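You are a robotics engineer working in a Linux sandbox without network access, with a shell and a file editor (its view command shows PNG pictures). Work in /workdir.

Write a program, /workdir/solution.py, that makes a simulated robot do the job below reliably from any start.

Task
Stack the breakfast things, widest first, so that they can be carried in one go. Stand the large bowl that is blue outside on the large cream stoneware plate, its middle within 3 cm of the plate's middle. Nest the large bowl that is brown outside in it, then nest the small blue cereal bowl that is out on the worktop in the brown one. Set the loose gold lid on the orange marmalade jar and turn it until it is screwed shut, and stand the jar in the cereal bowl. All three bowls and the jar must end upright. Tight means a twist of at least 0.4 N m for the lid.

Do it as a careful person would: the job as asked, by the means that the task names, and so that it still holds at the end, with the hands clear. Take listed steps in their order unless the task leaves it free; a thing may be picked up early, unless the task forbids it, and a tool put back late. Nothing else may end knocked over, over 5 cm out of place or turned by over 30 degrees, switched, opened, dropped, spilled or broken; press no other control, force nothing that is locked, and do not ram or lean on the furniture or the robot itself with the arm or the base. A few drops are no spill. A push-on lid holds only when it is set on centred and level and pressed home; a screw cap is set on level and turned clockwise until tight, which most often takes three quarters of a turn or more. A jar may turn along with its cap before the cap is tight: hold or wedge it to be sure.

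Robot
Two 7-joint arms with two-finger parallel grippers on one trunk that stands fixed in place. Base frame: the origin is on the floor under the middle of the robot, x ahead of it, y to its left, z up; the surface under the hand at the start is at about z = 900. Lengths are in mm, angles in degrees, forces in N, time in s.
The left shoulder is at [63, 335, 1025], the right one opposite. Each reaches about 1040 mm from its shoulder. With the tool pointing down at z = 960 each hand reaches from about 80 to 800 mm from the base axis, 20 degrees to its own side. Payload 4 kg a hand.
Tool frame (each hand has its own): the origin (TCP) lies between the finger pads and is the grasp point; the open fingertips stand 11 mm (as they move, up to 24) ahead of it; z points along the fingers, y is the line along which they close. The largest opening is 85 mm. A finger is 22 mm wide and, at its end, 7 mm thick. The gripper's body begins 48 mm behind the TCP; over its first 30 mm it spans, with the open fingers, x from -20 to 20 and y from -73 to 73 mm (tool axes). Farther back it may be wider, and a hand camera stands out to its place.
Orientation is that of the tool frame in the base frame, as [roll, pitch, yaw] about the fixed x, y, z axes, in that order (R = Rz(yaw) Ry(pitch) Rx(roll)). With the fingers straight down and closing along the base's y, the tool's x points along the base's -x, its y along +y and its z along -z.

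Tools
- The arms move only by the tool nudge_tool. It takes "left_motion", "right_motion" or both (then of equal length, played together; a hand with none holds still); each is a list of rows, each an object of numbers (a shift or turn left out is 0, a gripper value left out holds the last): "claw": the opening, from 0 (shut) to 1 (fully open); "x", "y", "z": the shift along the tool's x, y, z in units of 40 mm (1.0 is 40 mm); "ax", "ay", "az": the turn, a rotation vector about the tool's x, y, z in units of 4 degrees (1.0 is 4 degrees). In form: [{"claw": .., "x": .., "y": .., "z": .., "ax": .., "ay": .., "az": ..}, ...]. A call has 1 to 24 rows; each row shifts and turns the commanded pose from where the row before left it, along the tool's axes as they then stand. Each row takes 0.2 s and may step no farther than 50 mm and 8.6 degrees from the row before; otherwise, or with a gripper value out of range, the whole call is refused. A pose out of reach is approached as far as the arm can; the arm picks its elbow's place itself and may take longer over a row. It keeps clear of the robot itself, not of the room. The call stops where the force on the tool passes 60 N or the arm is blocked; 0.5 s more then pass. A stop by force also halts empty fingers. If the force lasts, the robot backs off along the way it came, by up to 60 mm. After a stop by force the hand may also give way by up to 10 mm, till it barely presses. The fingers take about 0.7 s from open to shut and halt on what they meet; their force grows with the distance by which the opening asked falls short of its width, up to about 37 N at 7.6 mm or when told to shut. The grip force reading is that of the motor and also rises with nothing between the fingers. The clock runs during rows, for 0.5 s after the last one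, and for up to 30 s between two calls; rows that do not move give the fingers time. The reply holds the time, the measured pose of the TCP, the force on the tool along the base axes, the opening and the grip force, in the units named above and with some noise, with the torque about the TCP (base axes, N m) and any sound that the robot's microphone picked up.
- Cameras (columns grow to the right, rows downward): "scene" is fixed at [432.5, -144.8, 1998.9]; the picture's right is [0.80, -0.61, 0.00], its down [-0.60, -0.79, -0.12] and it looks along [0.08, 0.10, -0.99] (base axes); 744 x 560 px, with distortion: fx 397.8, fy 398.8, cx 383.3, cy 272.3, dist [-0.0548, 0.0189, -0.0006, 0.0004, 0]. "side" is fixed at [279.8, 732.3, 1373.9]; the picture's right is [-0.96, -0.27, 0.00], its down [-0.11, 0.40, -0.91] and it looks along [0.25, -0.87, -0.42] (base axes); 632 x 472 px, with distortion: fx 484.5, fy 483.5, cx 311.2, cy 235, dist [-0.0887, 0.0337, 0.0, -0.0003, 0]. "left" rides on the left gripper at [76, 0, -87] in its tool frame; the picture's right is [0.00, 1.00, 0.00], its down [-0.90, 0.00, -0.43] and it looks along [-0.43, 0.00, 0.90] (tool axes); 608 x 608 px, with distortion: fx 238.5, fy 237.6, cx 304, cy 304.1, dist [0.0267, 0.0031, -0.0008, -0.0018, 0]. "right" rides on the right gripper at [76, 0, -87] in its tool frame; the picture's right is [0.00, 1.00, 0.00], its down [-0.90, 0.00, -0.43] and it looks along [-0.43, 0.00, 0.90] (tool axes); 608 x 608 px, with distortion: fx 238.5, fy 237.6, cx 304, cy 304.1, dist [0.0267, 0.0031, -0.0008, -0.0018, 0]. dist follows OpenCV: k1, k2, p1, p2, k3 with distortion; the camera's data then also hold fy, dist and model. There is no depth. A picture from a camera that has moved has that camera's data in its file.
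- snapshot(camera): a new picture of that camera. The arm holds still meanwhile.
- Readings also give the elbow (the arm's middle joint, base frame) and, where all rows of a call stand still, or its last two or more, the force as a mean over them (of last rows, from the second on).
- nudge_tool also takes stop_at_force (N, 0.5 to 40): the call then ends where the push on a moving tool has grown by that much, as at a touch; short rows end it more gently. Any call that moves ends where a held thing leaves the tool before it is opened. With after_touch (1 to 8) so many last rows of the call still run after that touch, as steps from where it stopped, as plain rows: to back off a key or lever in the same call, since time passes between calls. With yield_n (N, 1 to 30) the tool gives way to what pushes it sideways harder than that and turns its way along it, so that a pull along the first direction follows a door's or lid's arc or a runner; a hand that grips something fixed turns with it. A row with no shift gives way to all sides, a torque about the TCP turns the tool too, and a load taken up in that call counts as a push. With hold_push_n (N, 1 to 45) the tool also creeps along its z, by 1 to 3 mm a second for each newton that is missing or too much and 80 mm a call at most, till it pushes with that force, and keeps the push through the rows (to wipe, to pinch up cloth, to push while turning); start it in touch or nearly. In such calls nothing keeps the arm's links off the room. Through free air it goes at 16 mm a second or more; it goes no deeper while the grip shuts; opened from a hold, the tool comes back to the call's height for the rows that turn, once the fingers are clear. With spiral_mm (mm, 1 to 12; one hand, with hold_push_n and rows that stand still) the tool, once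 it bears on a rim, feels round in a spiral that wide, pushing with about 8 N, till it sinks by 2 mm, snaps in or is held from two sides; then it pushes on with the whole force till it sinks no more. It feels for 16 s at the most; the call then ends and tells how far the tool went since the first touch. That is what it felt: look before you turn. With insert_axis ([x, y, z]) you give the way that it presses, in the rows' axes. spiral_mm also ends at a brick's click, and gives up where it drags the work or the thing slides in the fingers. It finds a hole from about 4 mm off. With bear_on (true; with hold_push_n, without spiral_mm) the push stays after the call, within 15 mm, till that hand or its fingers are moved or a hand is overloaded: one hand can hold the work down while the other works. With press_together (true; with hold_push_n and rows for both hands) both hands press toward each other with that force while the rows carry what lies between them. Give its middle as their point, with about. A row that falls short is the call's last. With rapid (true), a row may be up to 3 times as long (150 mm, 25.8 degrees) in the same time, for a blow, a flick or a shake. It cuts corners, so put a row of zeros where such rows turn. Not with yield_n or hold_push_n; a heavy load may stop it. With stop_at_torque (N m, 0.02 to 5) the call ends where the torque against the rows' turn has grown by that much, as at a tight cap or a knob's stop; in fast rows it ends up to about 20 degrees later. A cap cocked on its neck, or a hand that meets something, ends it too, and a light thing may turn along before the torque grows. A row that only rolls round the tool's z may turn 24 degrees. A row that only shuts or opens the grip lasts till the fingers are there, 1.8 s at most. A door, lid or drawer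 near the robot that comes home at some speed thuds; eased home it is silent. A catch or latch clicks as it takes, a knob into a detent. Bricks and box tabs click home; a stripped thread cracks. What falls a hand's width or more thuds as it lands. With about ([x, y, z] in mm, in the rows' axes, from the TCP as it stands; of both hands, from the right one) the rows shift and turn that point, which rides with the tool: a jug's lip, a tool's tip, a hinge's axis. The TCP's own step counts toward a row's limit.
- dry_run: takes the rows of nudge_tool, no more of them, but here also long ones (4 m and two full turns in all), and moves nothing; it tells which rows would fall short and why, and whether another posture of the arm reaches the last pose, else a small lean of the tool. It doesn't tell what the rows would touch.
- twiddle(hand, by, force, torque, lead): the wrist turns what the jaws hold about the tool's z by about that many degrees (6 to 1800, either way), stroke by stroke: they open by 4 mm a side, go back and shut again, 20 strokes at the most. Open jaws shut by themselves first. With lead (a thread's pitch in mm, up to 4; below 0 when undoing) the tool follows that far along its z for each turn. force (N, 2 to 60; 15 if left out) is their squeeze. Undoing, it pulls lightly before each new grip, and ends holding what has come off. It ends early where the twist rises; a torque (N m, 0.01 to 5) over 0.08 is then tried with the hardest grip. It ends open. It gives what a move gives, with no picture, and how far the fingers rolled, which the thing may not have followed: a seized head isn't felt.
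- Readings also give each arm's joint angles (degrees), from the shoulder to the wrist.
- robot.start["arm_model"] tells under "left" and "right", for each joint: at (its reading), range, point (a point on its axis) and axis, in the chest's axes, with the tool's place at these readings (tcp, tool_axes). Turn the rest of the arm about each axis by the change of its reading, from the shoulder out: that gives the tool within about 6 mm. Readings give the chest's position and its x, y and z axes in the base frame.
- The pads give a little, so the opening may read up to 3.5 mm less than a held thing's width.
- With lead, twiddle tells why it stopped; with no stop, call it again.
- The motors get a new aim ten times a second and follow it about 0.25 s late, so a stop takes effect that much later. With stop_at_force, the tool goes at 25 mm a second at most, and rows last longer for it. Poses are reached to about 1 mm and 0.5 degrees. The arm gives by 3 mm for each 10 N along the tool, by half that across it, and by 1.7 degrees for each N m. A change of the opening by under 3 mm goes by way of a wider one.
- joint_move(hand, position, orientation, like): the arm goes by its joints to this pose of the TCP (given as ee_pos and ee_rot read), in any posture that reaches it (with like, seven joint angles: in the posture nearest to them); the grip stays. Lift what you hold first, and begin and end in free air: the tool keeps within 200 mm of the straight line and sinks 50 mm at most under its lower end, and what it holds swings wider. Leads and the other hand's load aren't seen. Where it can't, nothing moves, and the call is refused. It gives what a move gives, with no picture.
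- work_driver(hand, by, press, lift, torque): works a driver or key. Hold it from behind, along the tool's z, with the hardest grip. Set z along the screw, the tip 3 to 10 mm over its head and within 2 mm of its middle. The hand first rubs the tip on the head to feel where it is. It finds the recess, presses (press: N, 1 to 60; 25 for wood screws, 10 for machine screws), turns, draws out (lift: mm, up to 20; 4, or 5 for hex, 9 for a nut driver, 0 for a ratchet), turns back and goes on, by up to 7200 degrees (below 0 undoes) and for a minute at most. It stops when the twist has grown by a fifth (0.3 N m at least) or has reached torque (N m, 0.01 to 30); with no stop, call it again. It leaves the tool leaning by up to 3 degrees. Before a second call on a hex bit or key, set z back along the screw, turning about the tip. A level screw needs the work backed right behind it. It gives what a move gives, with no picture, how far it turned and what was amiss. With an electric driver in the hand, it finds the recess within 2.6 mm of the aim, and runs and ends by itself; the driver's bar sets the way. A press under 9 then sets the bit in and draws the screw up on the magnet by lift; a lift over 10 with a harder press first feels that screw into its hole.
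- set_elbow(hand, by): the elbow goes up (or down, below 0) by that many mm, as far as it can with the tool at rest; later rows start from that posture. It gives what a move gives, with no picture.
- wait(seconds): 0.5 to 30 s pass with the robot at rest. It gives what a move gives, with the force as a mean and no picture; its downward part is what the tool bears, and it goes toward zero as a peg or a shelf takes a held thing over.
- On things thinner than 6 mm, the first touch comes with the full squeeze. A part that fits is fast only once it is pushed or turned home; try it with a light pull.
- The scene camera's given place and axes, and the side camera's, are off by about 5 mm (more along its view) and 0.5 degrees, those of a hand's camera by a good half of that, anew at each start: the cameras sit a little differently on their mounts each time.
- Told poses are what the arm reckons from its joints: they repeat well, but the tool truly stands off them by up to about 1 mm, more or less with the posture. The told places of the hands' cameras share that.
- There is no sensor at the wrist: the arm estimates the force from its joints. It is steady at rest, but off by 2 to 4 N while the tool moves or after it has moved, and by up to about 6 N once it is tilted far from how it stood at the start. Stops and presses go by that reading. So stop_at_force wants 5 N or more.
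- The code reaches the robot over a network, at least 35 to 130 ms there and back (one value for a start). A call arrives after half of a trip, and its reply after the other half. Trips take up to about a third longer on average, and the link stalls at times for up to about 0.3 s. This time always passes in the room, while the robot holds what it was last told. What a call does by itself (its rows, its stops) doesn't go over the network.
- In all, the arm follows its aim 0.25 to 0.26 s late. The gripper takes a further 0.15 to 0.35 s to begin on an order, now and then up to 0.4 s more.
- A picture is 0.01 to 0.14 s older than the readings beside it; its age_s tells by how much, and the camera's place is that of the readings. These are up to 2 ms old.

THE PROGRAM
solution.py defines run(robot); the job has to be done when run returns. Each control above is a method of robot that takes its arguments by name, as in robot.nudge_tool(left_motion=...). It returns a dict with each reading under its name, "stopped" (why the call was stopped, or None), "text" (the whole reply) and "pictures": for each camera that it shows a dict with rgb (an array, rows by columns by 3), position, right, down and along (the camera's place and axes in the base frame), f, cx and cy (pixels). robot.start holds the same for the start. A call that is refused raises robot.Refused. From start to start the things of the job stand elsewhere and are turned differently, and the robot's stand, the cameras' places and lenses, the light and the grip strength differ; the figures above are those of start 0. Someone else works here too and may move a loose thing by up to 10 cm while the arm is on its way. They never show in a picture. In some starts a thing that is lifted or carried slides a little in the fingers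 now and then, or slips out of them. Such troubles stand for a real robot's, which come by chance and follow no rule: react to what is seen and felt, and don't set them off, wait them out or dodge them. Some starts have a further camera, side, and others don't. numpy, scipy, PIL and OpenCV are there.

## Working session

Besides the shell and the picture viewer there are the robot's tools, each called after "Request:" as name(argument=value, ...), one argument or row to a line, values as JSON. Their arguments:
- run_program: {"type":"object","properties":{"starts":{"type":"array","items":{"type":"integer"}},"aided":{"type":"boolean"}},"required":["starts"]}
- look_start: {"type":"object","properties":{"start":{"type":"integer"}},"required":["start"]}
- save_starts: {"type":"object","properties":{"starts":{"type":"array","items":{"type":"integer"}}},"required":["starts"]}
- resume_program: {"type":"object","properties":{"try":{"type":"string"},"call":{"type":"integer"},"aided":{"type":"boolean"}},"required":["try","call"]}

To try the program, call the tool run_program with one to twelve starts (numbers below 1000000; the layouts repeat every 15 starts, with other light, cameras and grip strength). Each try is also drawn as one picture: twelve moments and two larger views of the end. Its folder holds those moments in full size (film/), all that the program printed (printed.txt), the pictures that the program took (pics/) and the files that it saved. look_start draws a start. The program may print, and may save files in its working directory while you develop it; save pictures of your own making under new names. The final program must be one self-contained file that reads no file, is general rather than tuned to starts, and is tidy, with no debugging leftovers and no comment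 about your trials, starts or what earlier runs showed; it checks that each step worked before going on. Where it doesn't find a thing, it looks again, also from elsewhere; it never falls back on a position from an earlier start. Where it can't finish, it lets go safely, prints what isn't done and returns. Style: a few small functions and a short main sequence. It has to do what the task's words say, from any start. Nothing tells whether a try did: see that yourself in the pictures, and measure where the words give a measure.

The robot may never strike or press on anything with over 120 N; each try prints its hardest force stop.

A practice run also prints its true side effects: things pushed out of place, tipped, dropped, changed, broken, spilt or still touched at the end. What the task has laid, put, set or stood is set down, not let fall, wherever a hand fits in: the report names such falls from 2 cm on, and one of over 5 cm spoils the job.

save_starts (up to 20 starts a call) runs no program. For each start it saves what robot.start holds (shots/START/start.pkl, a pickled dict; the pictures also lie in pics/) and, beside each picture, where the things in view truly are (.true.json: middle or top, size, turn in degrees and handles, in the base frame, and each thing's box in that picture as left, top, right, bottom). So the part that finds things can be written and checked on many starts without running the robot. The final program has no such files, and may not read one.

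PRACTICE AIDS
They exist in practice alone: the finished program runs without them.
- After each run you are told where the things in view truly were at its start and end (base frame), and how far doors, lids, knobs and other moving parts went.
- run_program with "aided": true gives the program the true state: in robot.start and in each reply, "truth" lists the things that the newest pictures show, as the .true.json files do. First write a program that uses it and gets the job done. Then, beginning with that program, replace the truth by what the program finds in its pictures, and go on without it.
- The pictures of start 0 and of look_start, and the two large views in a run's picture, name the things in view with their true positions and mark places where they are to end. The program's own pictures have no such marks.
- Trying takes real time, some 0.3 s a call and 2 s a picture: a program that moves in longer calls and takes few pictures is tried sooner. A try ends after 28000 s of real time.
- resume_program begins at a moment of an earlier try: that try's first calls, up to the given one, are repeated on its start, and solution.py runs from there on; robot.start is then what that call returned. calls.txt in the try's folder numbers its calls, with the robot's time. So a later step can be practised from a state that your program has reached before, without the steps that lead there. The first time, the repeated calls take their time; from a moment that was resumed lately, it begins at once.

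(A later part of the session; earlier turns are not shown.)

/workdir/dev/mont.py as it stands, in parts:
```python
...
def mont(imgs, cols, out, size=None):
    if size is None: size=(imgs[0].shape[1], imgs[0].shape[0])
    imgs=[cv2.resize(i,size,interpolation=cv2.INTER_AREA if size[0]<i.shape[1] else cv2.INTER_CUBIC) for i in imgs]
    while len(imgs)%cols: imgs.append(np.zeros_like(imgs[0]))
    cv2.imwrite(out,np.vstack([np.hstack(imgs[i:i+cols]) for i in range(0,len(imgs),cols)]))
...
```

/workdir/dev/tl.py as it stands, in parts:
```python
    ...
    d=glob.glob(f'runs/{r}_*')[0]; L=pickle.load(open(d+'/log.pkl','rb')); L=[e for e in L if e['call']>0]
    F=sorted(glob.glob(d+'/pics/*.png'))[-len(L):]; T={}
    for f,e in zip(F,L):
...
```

Request:
run_program(
  starts=[450000,450001,450002,450003,450004,450005,450006,450007,450008,450009,450010,450011],
)

```text
start 450000: the program ran to its end; ended at 413 s after 250 calls; force stops 0; side effects: none; picture: runs/047_start450000/film.png
truly, at the start (base frame, mm): serving bowl middle [420.0, 170.0, 950.0], turned -90.0 degrees; large stoneware plate middle [440.0, -100.0, 912.0], turned -90.0 degrees; serving bowl middle [420.0, -380.0, 950.0], turned -90.0 degrees; serving bowl top [420.0, 170.0, 908.0], turned -90.0 degrees; cereal bowl middle [821.0, 100.0, 934.0], turned -83.0 degrees; serving bowl brown top [420.0, -380.0, 908.0], turned -90.0 degrees; orange marmalade jar middle [630.0, -10.0, 951.0], turned -90.0 degrees; dirty bowl top [821.0, 100.0, 908.0], turned -83.0 degrees; mug middle [400.0, 382.0, 947.0], turned -90.0 degrees; lid middle [630.0, 130.0, 907.0], turned -90.0 degrees
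truly, at the end (base frame, mm): serving bowl middle [438.0, -95.0, 958.0], turned -91.0 degrees; large stoneware plate middle [440.0, -100.0, 912.0], turned -90.0 degrees; serving bowl middle [437.0, -95.0, 980.0], turned -72.0 degrees; cereal bowl middle [434.0, -93.0, 972.0], turned -107.0 degrees; serving bowl brown top [436.0, -96.0, 938.0], turned -72.0 degrees; orange marmalade jar middle [434.0, -93.0, 998.0], turned -92.0 degrees; dirty bowl top [433.0, -94.0, 946.0], turned -107.0 degrees; mug middle [400.0, 382.0, 947.0], turned -90.0 degrees; lid middle [435.0, -92.0, 1046.0], turned 4.0 degrees; sink plug middle [580.0, 445.0, 914.0], turned -90.0 degrees; notepad middle [597.0, -470.0, 904.0], turned -90.0 degrees
truly, parts that move: spray bottle trigger turns from 0 (shut) to 20 (open) degrees: -0 at the start, -0 to -0 on the way, -0 at the end; washing-up liquid flip lid turns from 0 (shut) to 150 (open) degrees: -0 at the start, -0 to -0 on the way, -0 at the end
Trouble: the blue bowl stands askew
All done.

start 450001: the program ran to its end; ended at 363 s after 225 calls; force stops 0; side effects: none; picture: runs/047_start450001/film.png
truly, at the start (base frame, mm): serving bowl middle [457.0, 231.0, 950.0], turned -91.0 degrees; large stoneware plate middle [427.0, -60.0, 912.0], turned 85.0 degrees; serving bowl middle [411.0, -441.0, 950.0], turned 9.0 degrees; serving bowl top [457.0, 231.0, 908.0], turned -91.0 degrees; cereal bowl middle [793.0, 174.0, 934.0], turned -88.0 degrees; serving bowl brown top [411.0, -441.0, 908.0], turned 9.0 degrees; orange marmalade jar middle [630.0, 40.0, 951.0], turned -90.0 degrees; dirty bowl top [793.0, 174.0, 908.0], turned -88.0 degrees; mug middle [400.0, 432.0, 947.0], turned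 -90.0 degrees; lid middle [630.0, 180.0, 907.0], turned -90.0 degrees
truly, at the end (base frame, mm): serving bowl middle [426.0, -54.0, 958.0], turned -92.0 degrees; large stoneware plate middle [427.0, -60.0, 912.0], turned 85.0 degrees; serving bowl middle [426.0, -55.0, 982.0], turned 29.0 degrees; serving bowl top [426.0, -54.0, 916.0], turned -92.0 degrees; cereal bowl middle [423.0, -53.0, 974.0], turned -110.0 degrees; serving bowl brown top [425.0, -55.0, 940.0], turned 29.0 degrees; orange marmalade jar middle [423.0, -51.0, 1000.0], turned -92.0 degrees; dirty bowl top [423.0, -53.0, 948.0], turned -110.0 degrees; mug middle [400.0, 432.0, 947.0], turned -90.0 degrees; lid middle [424.0, -52.0, 1048.0], turned 4.0 degrees; notepad middle [597.0, -420.0, 904.0], turned -90.0 degrees; sink plug middle [580.0, 495.0, 914.0], turned -90.0 degrees; mug middle [625.0, -590.0, 947.0], turned -120.0 degrees
truly, parts that move: washing-up liquid flip lid turns from 0 (shut) to 150 (open) degrees: -0 at the start, -0 to -0 on the way, -0 at the end; spray bottle trigger turns from 0 (shut) to 20 (open) degrees: -0 at the start, -0 to -0 on the way, -0 at the end; top drawer slides from 0 (shut) to 575 (open) mm: 0 at the start, 0 to 0 on the way, 0 at the end
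All done.

start 450002: the program ran to its end; ended at 380 s after 230 calls; force stops 0; side effects: none; picture: runs/047_start450002/film.png
truly, at the start (base frame, mm): serving bowl middle [470.0, 270.0, 950.0], turned -90.0 degrees; large stoneware plate middle [490.0, 0.0, 912.0], turned -90.0 degrees; serving bowl middle [470.0, -280.0, 950.0], turned -90.0 degrees; serving bowl top [470.0, 270.0, 908.0], turned -90.0 degrees; cereal bowl middle [808.0, 250.0, 934.0], turned 93.0 degrees; serving bowl brown top [470.0, -280.0, 908.0], turned -90.0 degrees; orange marmalade jar middle [680.0, 90.0, 951.0], turned -90.0 degrees; dirty bowl top [808.0, 250.0, 908.0], turned 93.0 degrees; mug middle [450.0, 482.0, 947.0], turned -90.0 degrees; lid middle [680.0, 230.0, 907.0], turned -90.0 degrees
truly, at the end (base frame, mm): serving bowl middle [491.0, 3.0, 958.0], turned -100.0 degrees; large stoneware plate middle [490.0, 0.0, 912.0], turned -90.0 degrees; serving bowl middle [491.0, 3.0, 987.0], turned -72.0 degrees; cereal bowl middle [486.0, 8.0, 979.0], turned 70.0 degrees; serving bowl brown top [490.0, 3.0, 945.0], turned -72.0 degrees; orange marmalade jar middle [486.0, 8.0, 1004.0], turned -89.0 degrees; dirty bowl top [486.0, 7.0, 953.0], turned 70.0 degrees; mug middle [450.0, 482.0, 947.0], turned -90.0 degrees; lid middle [486.0, 8.0, 1052.0], turned 3.0 degrees; notepad middle [647.0, -370.0, 904.0], turned -90.0 degrees; dish brush middle [450.0, -650.0, 920.0], turned -90.0 degrees; sink plug middle [630.0, 545.0, 914.0], turned -90.0 degrees
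truly, parts that move: spray bottle trigger turns from 0 (shut) to 20 (open) degrees: -0 at the start, -0 to -0 on the way, -0 at the end; washing-up liquid flip lid turns from 0 (shut) to 150 (open) degrees: -0 at the start, -0 to -0 on the way, -0 at the end; wall cupboard light button slides from 0 (shut) to 2 (open) mm: -0 at the start, -0 to -0 on the way, -0 at the end
All done.

start 450003: the program ran to its end; ended at 372 s after 229 calls; force stops 0; side effects: none; picture: runs/047_start450003/film.png
truly, at the start (base frame, mm): serving bowl middle [340.0, 183.0, 950.0], turned -95.0 degrees; large stoneware plate middle [390.0, -100.0, 912.0], turned -90.0 degrees; serving bowl middle [364.0, -439.0, 950.0], turned 95.0 degrees; serving bowl top [340.0, 183.0, 908.0], turned -95.0 degrees; cereal bowl middle [775.0, 120.0, 934.0], turned -90.0 degrees; serving bowl brown top [364.0, -439.0, 908.0], turned 95.0 degrees; orange marmalade jar middle [580.0, -10.0, 951.0], turned -90.0 degrees; dirty bowl top [775.0, 120.0, 908.0], turned -90.0 degrees; lid middle [580.0, 130.0, 907.0], turned -90.0 degrees; mug middle [350.0, 382.0, 947.0], turned -90.0 degrees
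truly, at the end (base frame, mm): serving bowl middle [392.0, -93.0, 958.0], turned -140.0 degrees; large stoneware plate middle [390.0, -100.0, 912.0], turned -90.0 degrees; serving bowl middle [391.0, -94.0, 980.0], turned 120.0 degrees; serving bowl top [392.0, -93.0, 916.0], turned -140.0 degrees; cereal bowl middle [391.0, -92.0, 972.0], turned -110.0 degrees; serving bowl brown top [390.0, -95.0, 938.0], turned 120.0 degrees; orange marmalade jar middle [391.0, -90.0, 998.0], turned -90.0 degrees; dirty bowl top [391.0, -92.0, 946.0], turned -110.0 degrees; mug middle [350.0, 382.0, 947.0], turned -90.0 degrees; lid middle [393.0, -89.0, 1046.0], turned 4.0 degrees; sink plug middle [530.0, 445.0, 914.0], turned -90.0 degrees; notepad middle [547.0, -470.0, 904.0], turned -90.0 degrees; sponge middle [652.0, 363.0, 916.0]; mug middle [575.0, -640.0, 947.0], turned -120.0 degrees; block of cheese middle [673.0, -499.0, 924.0], turned -70.0 degrees
truly, parts that move: washing-up liquid flip lid turns from 0 (shut) to 150 (open) degrees: -0 at the start, -0 to -0 on the way, -0 at the end; spray bottle trigger turns from 0 (shut) to 20 (open) degrees: -0 at the start, -0 to -0 on the way, -0 at the end
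All done.

start 450004: the program ran to its end; ended at 361 s after 230 calls; force stops 0; side effects: none; picture: runs/047_start450004/film.png
truly, at the start (base frame, mm): serving bowl middle [470.0, 220.0, 950.0], turned -90.0 degrees; large stoneware plate middle [468.0, -63.0, 912.0], turned 88.0 degrees; serving bowl middle [450.0, -415.0, 950.0], turned -176.0 degrees; serving bowl top [470.0, 220.0, 908.0], turned -90.0 degrees; cereal bowl middle [850.0, 154.0, 934.0], turned 162.0 degrees; serving bowl brown top [450.0, -415.0, 908.0], turned -176.0 degrees; orange marmalade jar middle [680.0, 40.0, 951.0], turned -90.0 degrees; dirty bowl top [850.0, 154.0, 908.0], turned 162.0 degrees; mug middle [450.0, 432.0, 947.0], turned -90.0 degrees
truly, at the end (base frame, mm): serving bowl middle [473.0, -57.0, 958.0], turned -97.0 degrees; large stoneware plate middle [468.0, -63.0, 912.0], turned 88.0 degrees; serving bowl middle [472.0, -57.0, 984.0], turned -154.0 degrees; serving bowl top [473.0, -57.0, 916.0], turned -97.0 degrees; cereal bowl middle [468.0, -54.0, 976.0], turned 150.0 degrees; serving bowl brown top [471.0, -58.0, 942.0], turned -154.0 degrees; orange marmalade jar middle [469.0, -54.0, 1001.0], turned -90.0 degrees; dirty bowl top [468.0, -55.0, 950.0], turned 150.0 degrees; mug middle [450.0, 432.0, 947.0], turned -90.0 degrees; lid middle [470.0, -54.0, 1049.0], turned 8.0 degrees; notepad middle [647.0, -420.0, 904.0], turned -90.0 degrees; sink plug middle [630.0, 495.0, 914.0], turned -90.0 degrees
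truly, parts that move: washing-up liquid flip lid turns from 0 (shut) to 150 (open) degrees: -0 at the start, -0 to -0 on the way, -0 at the end; spray bottle trigger turns from 0 (shut) to 20 (open) degrees: -0 at the start, -0 to -0 on the way, -0 at the end
All done.

start 450005: the program ran to its end; ended at 399 s after 249 calls; force stops 0; side effects: none; picture: runs/047_start450005/film.png
truly, at the start (base frame, mm): serving bowl middle [359.0, 234.0, 950.0], turned 92.0 degrees; large stoneware plate middle [390.0, -50.0, 912.0], turned -90.0 degrees; serving bowl middle [339.0, -441.0, 950.0], turned -97.0 degrees; serving bowl top [359.0, 234.0, 908.0], turned 92.0 degrees; cereal bowl middle [730.0, 181.0, 934.0], turned 12.0 degrees; serving bowl brown top [339.0, -441.0, 908.0], turned -97.0 degrees; orange marmalade jar middle [580.0, 40.0, 951.0], turned -90.0 degrees; dirty bowl top [730.0, 181.0, 908.0], turned 12.0 degrees; mug middle [350.0, 432.0, 947.0], turned -90.0 degrees; lid middle [580.0, 180.0, 907.0], turned -90.0 degrees; notepad middle [547.0, -420.0, 904.0], turned -90.0 degrees
truly, at the end (base frame, mm): serving bowl middle [392.0, -47.0, 958.0], turned 30.0 degrees; large stoneware plate middle [390.0, -50.0, 912.0], turned -90.0 degrees; serving bowl middle [391.0, -47.0, 987.0], turned -80.0 degrees; cereal bowl middle [396.0, -51.0, 979.0], turned -9.0 degrees; serving bowl brown top [391.0, -47.0, 945.0], turned -80.0 degrees; orange marmalade jar middle [396.0, -50.0, 1005.0], turned -97.0 degrees; dirty bowl top [396.0, -51.0, 953.0], turned -9.0 degrees; mug middle [350.0, 432.0, 947.0], turned -90.0 degrees; lid middle [397.0, -50.0, 1053.0], turned 3.0 degrees; notepad middle [547.0, -420.0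, 904.0], turned -90.0 degrees; sink plug middle [530.0, 495.0, 914.0], turned -90.0 degrees; mug middle [575.0, -590.0, 947.0], turned -120.0 degrees; sponge middle [652.0, 413.0, 916.0]; block of cheese middle [672.0, -449.0, 924.0], turned -70.0 degrees; saucer middle [672.0, -447.0, 910.0], turned -90.0 degrees
truly, parts that move: washing-up liquid flip lid turns from 0 (shut) to 150 (open) degrees: -0 at the start, -0 to -0 on the way, -0 at the end; spray bottle trigger turns from 0 (shut) to 20 (open) degrees: -0 at the start, -0 to -0 on the way, -0 at the end
Trouble: the closed jar is not in the fingers
All done.

start 450006: the program ran to its end; ended at 360 s after 220 calls; force stops 0; side effects: none; picture: runs/047_start450006/film.png
truly, at the start (base frame, mm): serving bowl middle [420.0, 220.0, 950.0], turned -90.0 degrees; large stoneware plate middle [440.0, -50.0, 912.0], turned -90.0 degrees; serving bowl middle [387.0, -353.0, 950.0], turned 156.0 degrees; serving bowl top [420.0, 220.0, 908.0], turned -90.0 degrees; cereal bowl middle [801.0, 180.0, 934.0], turned -12.0 degrees; serving bowl brown top [387.0, -353.0, 908.0], turned 156.0 degrees; orange marmalade jar middle [630.0, 40.0, 951.0], turned -90.0 degrees; dirty bowl top [801.0, 180.0, 908.0], turned -12.0 degrees; mug middle [400.0, 432.0, 947.0], turned -90.0 degrees; lid middle [630.0, 180.0, 907.0], turned -90.0 degrees; wall cupboard light button middle [761.0, 10.0, 1406.0], slid to -0.0 (shut 0.0, open 2.0)
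truly, at the end (base frame, mm): serving bowl middle [445.0, -51.0, 958.0], turned -140.0 degrees; large stoneware plate middle [440.0, -50.0, 912.0], turned -90.0 degrees; serving bowl middle [444.0, -53.0, 980.0], turned 160.0 degrees; serving bowl top [445.0, -51.0, 916.0], turned -140.0 degrees; cereal bowl middle [445.0, -55.0, 972.0], turned -30.0 degrees; serving bowl brown top [443.0, -54.0, 938.0], turned 160.0 degrees; orange marmalade jar middle [446.0, -54.0, 997.0], turned -93.0 degrees; dirty bowl top [445.0, -56.0, 946.0], turned -30.0 degrees; mug middle [400.0, 432.0, 947.0], turned -90.0 degrees; lid middle [447.0, -53.0, 1045.0], turned 0.0 degrees; notepad middle [597.0, -420.0, 904.0], turned -90.0 degrees; sink plug middle [580.0, 495.0, 914.0], turned -90.0 degrees; mug middle [625.0, -590.0, 947.0], turned -120.0 degrees
truly, parts that move: wall cupboard light button slides from 0 (shut) to 2 (open) mm: -0 at the start, -0 to -0 on the way, -0 at the end; washing-up liquid flip lid turns from 0 (shut) to 150 (open) degrees: -0 at the start, -0 to -0 on the way, -0 at the end; spray bottle trigger turns from 0 (shut) to 20 (open) degrees: -0 at the start, -0 to -0 on the way, -0 at the end
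All done.

start 450007: the program ran to its end; ended at 378 s after 221 calls; force stops 0; side effects: none; picture: runs/047_start450007/film.png
truly, at the start (base frame, mm): serving bowl middle [420.0, 220.0, 950.0], turned -90.0 degrees; large stoneware plate middle [440.0, -50.0, 912.0], turned -90.0 degrees; serving bowl middle [375.0, -347.0, 950.0], turned -174.0 degrees; serving bowl top [420.0, 220.0, 908.0], turned -90.0 degrees; cereal bowl middle [788.0, 169.0, 934.0], turned 80.0 degrees; serving bowl brown top [375.0, -347.0, 908.0], turned -174.0 degrees; orange marmalade jar middle [630.0, 40.0, 951.0], turned -90.0 degrees; dirty bowl top [788.0, 169.0, 908.0], turned 80.0 degrees; mug middle [400.0, 432.0, 947.0], turned -90.0 degrees; lid middle [630.0, 180.0, 907.0], turned -90.0 degrees
truly, at the end (base frame, mm): serving bowl middle [444.0, -47.0, 958.0], turned -133.0 degrees; large stoneware plate middle [440.0, -50.0, 912.0], turned -90.0 degrees; serving bowl middle [443.0, -47.0, 980.0], turned -173.0 degrees; serving bowl top [444.0, -47.0, 916.0], turned -133.0 degrees; cereal bowl middle [440.0, -46.0, 972.0], turned 69.0 degrees; serving bowl brown top [443.0, -47.0, 938.0], turned -173.0 degrees; orange marmalade jar middle [440.0, -45.0, 998.0], turned -93.0 degrees; dirty bowl top [439.0, -46.0, 946.0], turned 69.0 degrees; mug middle [400.0, 432.0, 947.0], turned -90.0 degrees; lid middle [442.0, -45.0, 1046.0], turned 5.0 degrees; notepad middle [597.0, -420.0, 904.0], turned -90.0 degrees; sink plug middle [580.0, 495.0, 914.0], turned -90.0 degrees; mug middle [625.0, -590.0, 947.0], turned -120.0 degrees
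truly, parts that move: washing-up liquid flip lid turns from 0 (shut) to 150 (open) degrees: -0 at the start, -0 to -0 on the way, -0 at the end; spray bottle trigger turns from 0 (shut) to 20 (open) degrees: -0 at the start, -0 to -0 on the way, -0 at the end
All done.

start 450008: the program ran to its end; ended at 379 s after 223 calls; force stops 0; side effects: none; picture: runs/047_start450008/film.png
truly, at the start (base frame, mm): serving bowl middle [377.0, 232.0, 950.0], turned -88.0 degrees; large stoneware plate middle [440.0, -50.0, 912.0], turned -90.0 degrees; serving bowl middle [405.0, -319.0, 950.0], turned 7.0 degrees; serving bowl top [377.0, 232.0, 908.0], turned -88.0 degrees; cereal bowl middle [790.0, 158.0, 934.0], turned 21.0 degrees; serving bowl brown top [405.0, -319.0, 908.0], turned 7.0 degrees; orange marmalade jar middle [630.0, 40.0, 951.0], turned -90.0 degrees; dirty bowl top [790.0, 158.0, 908.0], turned 21.0 degrees; mug middle [400.0, 432.0, 947.0], turned -90.0 degrees; lid middle [630.0, 180.0, 907.0], turned -90.0 degrees
truly, at the end (base frame, mm): serving bowl middle [441.0, -45.0, 958.0], turned -149.0 degrees; large stoneware plate middle [440.0, -50.0, 912.0], turned -90.0 degrees; serving bowl middle [440.0, -46.0, 980.0], turned 12.0 degrees; serving bowl top [441.0, -45.0, 916.0], turned -149.0 degrees; cereal bowl middle [437.0, -45.0, 972.0], turned 1.0 degrees; serving bowl brown top [440.0, -48.0, 938.0], turned 12.0 degrees; orange marmalade jar middle [437.0, -43.0, 998.0], turned -91.0 degrees; dirty bowl top [437.0, -45.0, 946.0], turned 1.0 degrees; mug middle [400.0, 432.0, 947.0], turned -90.0 degrees; lid middle [438.0, -43.0, 1046.0], turned 4.0 degrees; notepad middle [597.0, -420.0,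 904.0], turned -90.0 degrees; sink plug middle [580.0, 495.0, 914.0], turned -90.0 degrees; mug middle [625.0, -590.0, 947.0], turned -120.0 degrees
truly, parts that move: washing-up liquid flip lid turns from 0 (shut) to 150 (open) degrees: -0 at the start, -0 to -0 on the way, -0 at the end; spray bottle trigger turns from 0 (shut) to 20 (open) degrees: -0 at the start, -0 to -0 on the way, -0 at the end
All done.

start 450009: the program ran to its end; ended at 476 s after 315 calls; force stops 0; side effects: none; picture: runs/047_start450009/film.png
truly, at the start (base frame, mm): serving bowl middle [398.0, 225.0, 950.0], turned -96.0 degrees; large stoneware plate middle [390.0, -50.0, 912.0], turned -90.0 degrees; serving bowl middle [354.0, -373.0, 950.0], turned -86.0 degrees; serving bowl top [398.0, 225.0, 908.0], turned -96.0 degrees; cereal bowl middle [748.0, 157.0, 934.0], turned 170.0 degrees; serving bowl brown top [354.0, -373.0, 908.0], turned -86.0 degrees; orange marmalade jar middle [591.0, 274.0, 951.0], turned 2.0 degrees; dirty bowl top [748.0, 157.0, 908.0], turned 170.0 degrees; mug middle [350.0, 432.0, 947.0], turned -90.0 degrees; lid middle [580.0, 180.0, 907.0], turned -90.0 degrees; wall cupboard light button middle [711.0, 10.0, 1406.0], slid to -0.0 (shut 0.0, open 2.0)
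truly, at the end (base frame, mm): serving bowl middle [389.0, -51.0, 958.0], turned -152.0 degrees; large stoneware plate middle [390.0, -50.0, 912.0], turned -90.0 degrees; serving bowl middle [385.0, -53.0, 986.0], turned -78.0 degrees; serving bowl top [389.0, -51.0, 916.0], turned -152.0 degrees; cereal bowl middle [381.0, -47.0, 978.0], turned 155.0 degrees; serving bowl brown top [382.0, -55.0, 944.0], turned -78.0 degrees; orange marmalade jar middle [383.0, -44.0, 1004.0], turned -1.0 degrees; dirty bowl top [380.0, -48.0, 952.0], turned 155.0 degrees; mug middle [350.0, 432.0, 947.0], turned -90.0 degrees; lid middle [387.0, -44.0, 1052.0], turned 2.0 degrees; notepad middle [547.0, -420.0, 904.0], turned -90.0 degrees; sink plug middle [530.0, 495.0, 914.0], turned -90.0 degrees; mug middle [575.0, -590.0, 947.0], turned -120.0 degrees; sponge middle [652.0, 413.0, 916.0]; block of cheese middle [673.0, -449.0, 924.0], turned -70.0 degrees; saucer middle [672.0, -447.0, 910.0], turned -90.0 degrees
truly, parts that move: wall cupboard light button slides from 0 (shut) to 2 (open) mm: -0 at the start, -0 to -0 on the way, -0 at the end; washing-up liquid flip lid turns from 0 (shut) to 150 (open) degrees: -0 at the start, -0 to -0 on the way, -0 at the end; spray bottle trigger turns from 0 (shut) to 20 (open) degrees: -0 at the start, -0 to -0 on the way, -0 at the end
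All done.

start 450010: the program ran to its end; ended at 363 s after 228 calls; force stops 0; side effects: none; picture: runs/047_start450010/film.png
truly, at the start (base frame, mm): serving bowl middle [370.0, 220.0, 950.0], turned -90.0 degrees; large stoneware plate middle [390.0, -50.0, 912.0], turned -90.0 degrees; serving bowl middle [367.0, -397.0, 950.0], turned -97.0 degrees; serving bowl top [370.0, 220.0, 908.0], turned -90.0 degrees; cereal bowl middle [745.0, 163.0, 934.0], turned -122.0 degrees; serving bowl brown top [367.0, -397.0, 908.0], turned -97.0 degrees; orange marmalade jar middle [580.0, 40.0, 951.0], turned -90.0 degrees; dirty bowl top [745.0, 163.0, 908.0], turned -122.0 degrees; mug middle [350.0, 432.0, 947.0], turned -90.0 degrees; lid middle [580.0, 180.0, 907.0], turned -90.0 degrees; wall cupboard light button middle [711.0, 10.0, 1406.0], slid to -0.0 (shut 0.0, open 2.0)
truly, at the end (base frame, mm): serving bowl middle [389.0, -48.0, 958.0], turned -152.0 degrees; large stoneware plate middle [390.0, -50.0, 912.0], turned -90.0 degrees; serving bowl middle [387.0, -49.0, 980.0], turned -72.0 degrees; serving bowl top [389.0, -48.0, 916.0], turned -152.0 degrees; cereal bowl middle [385.0, -46.0, 972.0], turned -140.0 degrees; serving bowl brown top [386.0, -50.0, 938.0], turned -72.0 degrees; orange marmalade jar middle [386.0, -46.0, 998.0], turned -92.0 degrees; dirty bowl top [385.0, -47.0, 946.0], turned -140.0 degrees; mug middle [350.0, 432.0, 947.0], turned -90.0 degrees; lid middle [387.0, -45.0, 1046.0], turned 2.0 degrees; notepad middle [547.0, -420.0, 904.0], turned -90.0 degrees; sink plug middle [530.0, 495.0, 914.0], turned -90.0 degrees; mug middle [575.0, -590.0, 947.0], turned -120.0 degrees; sponge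 middle [652.0, 413.0, 916.0]; block of cheese middle [672.0, -449.0, 924.0], turned -70.0 degrees; saucer middle [672.0, -447.0, 910.0], turned -90.0 degrees
truly, parts that move: wall cupboard light button slides from 0 (shut) to 2 (open) mm: -0 at the start, -0 to -0 on the way, -0 at the end; kitchen scale tare button slides from 0 (shut) to 2 (open) mm: -0 at the start, -0 to -0 on the way, -0 at the end; washing-up liquid flip lid turns from 0 (shut) to 150 (open) degrees: -0 at the start, -0 to -0 on the way, -0 at the end; spray bottle trigger turns from 0 (shut) to 20 (open) degrees: -0 at the start, -0 to -0 on the way, -0 at the end
All done.

start 450011: the program ran to its end; ended at 421 s after 240 calls; force stops 0; side effects: none; picture: runs/047_start450011/film.png
truly, at the start (base frame, mm): serving bowl middle [415.0, 149.0, 950.0], turned -83.0 degrees; large stoneware plate middle [433.0, -158.0, 912.0], turned -177.0 degrees; serving bowl middle [399.0, -437.0, 950.0], turned 98.0 degrees; serving bowl top [415.0, 149.0, 908.0], turned -83.0 degrees; cereal bowl middle [821.0, 94.0, 934.0], turned -177.0 degrees; serving bowl brown top [399.0, -437.0, 908.0], turned 98.0 degrees; orange marmalade jar middle [630.0, -10.0, 951.0], turned -90.0 degrees; dirty bowl top [821.0, 94.0, 908.0], turned -177.0 degrees; mug middle [400.0, 382.0, 947.0], turned -90.0 degrees; lid middle [630.0, 130.0, 907.0], turned -90.0 degrees
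truly, at the end (base frame, mm): serving bowl middle [432.0, -158.0, 958.0], turned -119.0 degrees; large stoneware plate middle [433.0, -158.0, 912.0], turned -177.0 degrees; serving bowl middle [431.0, -158.0, 981.0], turned 120.0 degrees; serving bowl top [432.0, -158.0, 916.0], turned -119.0 degrees; cereal bowl middle [429.0, -158.0, 973.0], turned 169.0 degrees; serving bowl brown top [430.0, -159.0, 939.0], turned 120.0 degrees; orange marmalade jar middle [430.0, -157.0, 998.0], turned -95.0 degrees; dirty bowl top [429.0, -158.0, 947.0], turned 169.0 degrees; lid middle [431.0, -157.0, 1046.0], turned 1.0 degrees; mug middle [400.0, 382.0, 947.0], turned -90.0 degrees; sink plug middle [580.0, 445.0, 914.0], turned -90.0 degrees; notepad middle [597.0, -470.0, 904.0], turned -90.0 degrees
truly, parts that move: spray bottle trigger turns from 0 (shut) to 20 (open) degrees: -0 at the start, -0 to -0 on the way, -0 at the end; washing-up liquid flip lid turns from 0 (shut) to 150 (open) degrees: -0 at the start, -0 to -0 on the way, -0 at the end
Trouble: the jar has slid in the fingers
All done.
```

```bash
cd /workdir; ls runs/047_start450009/film | tr '\n' ' '; echo; ls runs/047_start450009/pics/*.png | sed 's/.*\///;s/.png//' | tr '\n' ' '; echo; ls runs/047_start450005/pics/*.png | sed 's/.*\///;s/.png//' | tr '\n' ' '; echo; sed -n '150,315p' runs/047_start450009/calls.txt | awk '{printf "%s:%.1f%s ", $1, $2-p, ($4=="snapshot"?"S":""); p=$2}'; python3 - <<'E'
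import sys,glob; sys.path.insert(0,'dev')
from util import *; from mont import mont
ims=[]
for d in sorted(glob.glob('runs/047_*')):
    im=cv2.imread(sorted(glob.glob(d+'/pics/*.png'))[-1])[40:460,94:514].copy(); cv2.putText(im,d[-6:],(5,35),0,1.1,(0,255,255),2); ims.append(im)
mont(ims,4,'tmp/end.png',(380,380))
E
```

```text
00_0s.png 01_27s.png 02_53s.png 03_80s.png 04_106s.png 05_133s.png 06_162s.png 07_201s.png 08_255s.png 09_321s.png 10_397s.png 11_476s.png 
000_left 000_right 000_scene 000_side 011_left 018_left 021_left 023_left 025_left 028_left 035_left 036_left 042_right 048_right 050_right 054_right 056_right 059_right 061_right 070_right 084_right 087_right 093_left 099_left 102_left 104_left 106_left 109_left 118_left 133_right 146_right 160_right 166_left 171_left 173_left 176_left 181_left 186_left 191_left 193_left 195_left 197_left 200_left 203_left 211_left 217_left 223_left 231_left 272_left 277_left 279_left 281_left 283_left 285_left 287_left 291_left 296_left 299_left 302_left 308_left 310_left 312_left 314_left 316_left 319_left 324_left 327_left 331_left 336_left 338_left 340_left 342_left 344_left 346_left 351_left 355_left 
000_left 000_right 000_scene 000_side 011_left 013_left 019_left 022_left 024_left 027_left 036_left 037_left 044_right 051_right 053_right 055_right 058_right 060_right 069_right 083_right 086_right 092_left 095_left 101_left 105_left 107_left 109_left 112_left 114_left 123_left 127_left 129_left 135_left 137_left 139_left 142_left 148_left 153_left 155_left 160_left 163_left 165_left 167_left 169_left 172_left 180_left 186_left 192_left 200_left 241_left 246_left 248_left 258_left 261_left 267_left 269_left 271_left 273_left 275_left 277_left 283_left 286_left 
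150:230.2 151:2.8 152:0.0S 153:1.1 154:5.4 155:2.9 156:0.1S 157:1.3 158:1.1 159:1.9 160:1.0 161:0.0S 162:1.1 163:0.1S 164:1.2 165:0.1S 166:1.7 167:0.1S 168:2.5 169:0.0S 170:1.9 171:1.0 172:0.1S 173:1.1 174:1.6 175:1.5 176:1.4 177:1.0 178:1.2 179:1.7 180:0.1S 181:1.1 182:3.4 183:3.3 184:1.0 185:0.1S 186:4.3 187:0.9 188:3.8 189:3.1 190:0.1S 191:1.1 192:3.3 193:1.7 194:3.4 195:3.4 196:1.5 197:0.1S 198:2.3 199:1.9 200:4.5 201:1.2 202:1.8 203:1.8 204:4.6 205:1.2 206:1.6 207:1.7 208:4.5 209:1.2 210:1.7 211:1.7 212:2.1 213:2.1 214:1.2 215:1.2 216:1.1 217:1.2 218:1.1 219:1.2 220:1.2 221:1.2 222:1.1 223:1.2 224:1.4 225:4.9 226:1.0 227:1.1 228:1.8 229:1.8 230:4.9 231:4.5 232:2.9 233:1.3 234:0.1S 235:1.5 236:3.2 237:1.8 238:1.0 239:0.1S 240:1.1 241:0.1S 242:1.5 243:0.0S 244:2.1 245:0.1S 246:1.1 247:0.1S 248:3.9 249:0.1S 250:1.1 251:1.8 252:0.0S 253:1.2 254:2.3 255:1.2 256:2.7 257:0.1S 258:3.0 259:1.0 260:0.0S 261:3.0 262:1.0 263:0.0S 264:1.3 265:3.2 266:1.9 267:0.9 268:0.1S 269:1.1 270:0.1S 271:1.5 272:0.0S 273:1.3 274:0.1S 275:1.1 276:0.1S 277:1.1 278:1.8 279:0.0S 280:1.2 281:2.2 282:1.4 283:2.7 284:0.1S 285:3.0 286:0.9 287:0.1S 288:3.0 289:0.9 290:0.1S 291:1.3 292:3.2 293:1.7 294:0.9 295:0.1S 296:1.1 297:0.0S 298:1.6 299:0.0S 300:1.3 301:0.1S 302:1.1 303:0.1S 304:1.9 305:0.1S 306:1.1 307:2.2 308:1.2 309:2.7 310:0.1S 311:3.0 312:0.9 313:0.1S 314:3.5 315:3.4 
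```

View /workdir/tmp/end.png

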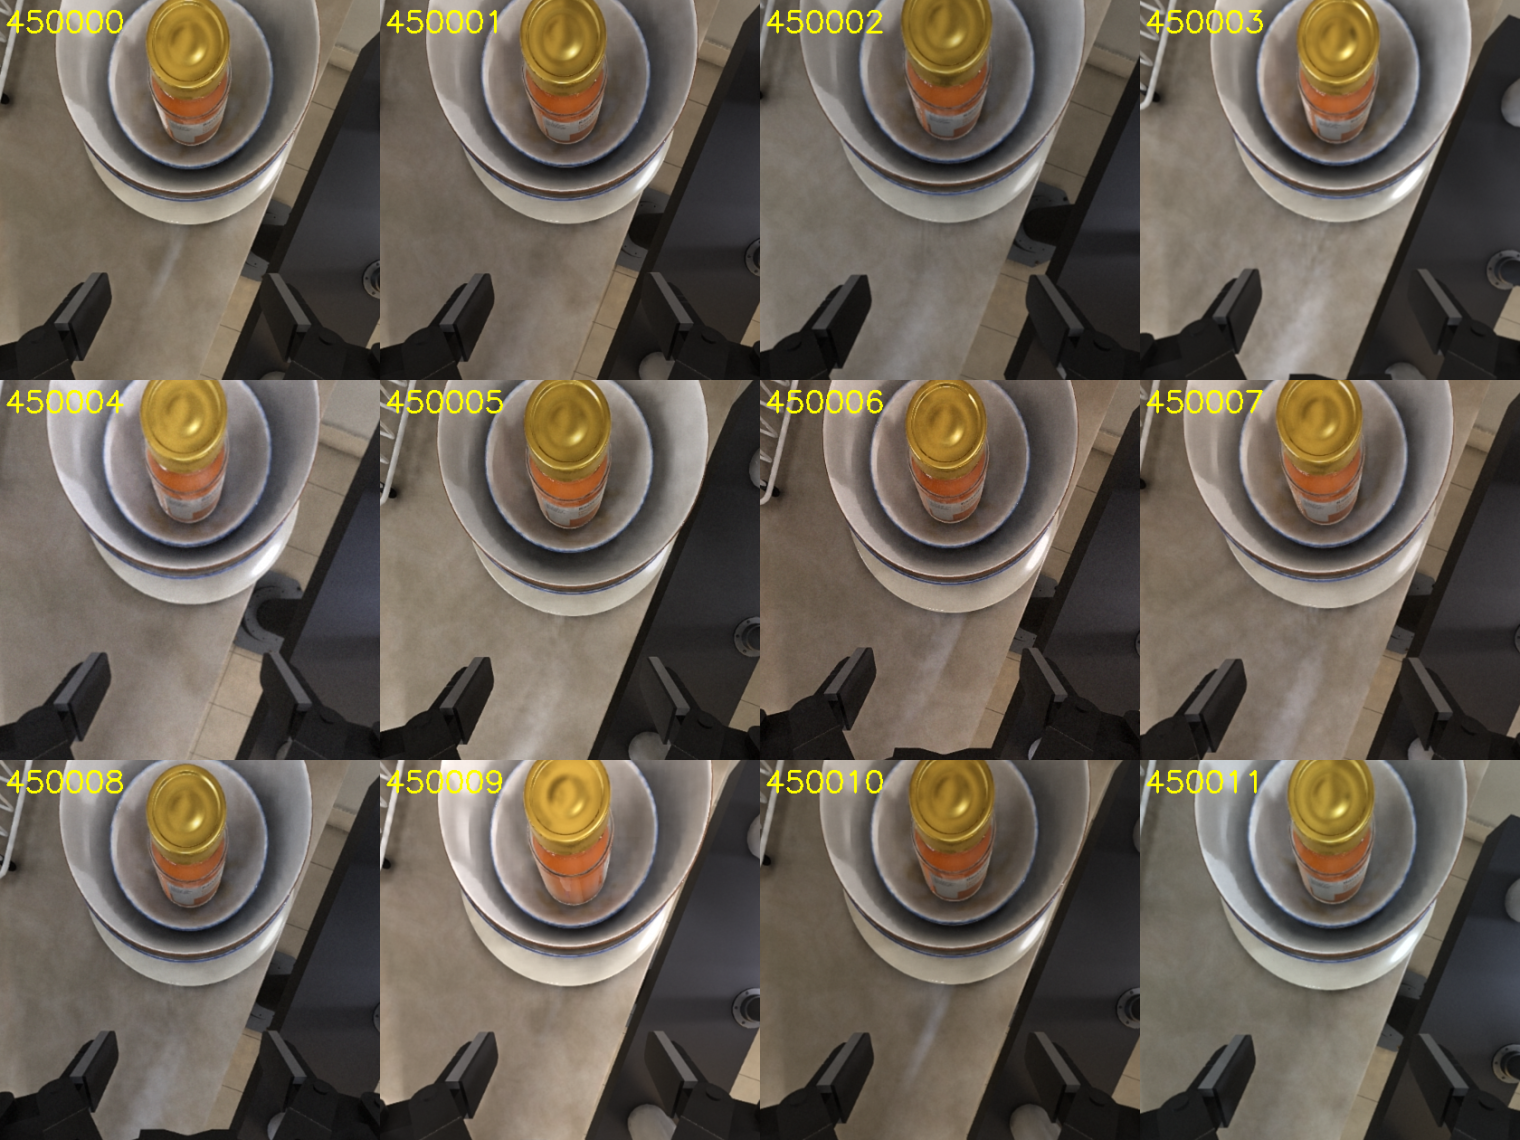

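```bash
cd /workdir; md5sum solution.py dev/final_047.py runs/047_start450011/solution.py
```

```text
cdcfd695df2b8c70dac715bc43854915  solution.py
cdcfd695df2b8c70dac715bc43854915  dev/final_047.py
cdcfd695df2b8c70dac715bc43854915  runs/047_start450011/solution.py
```

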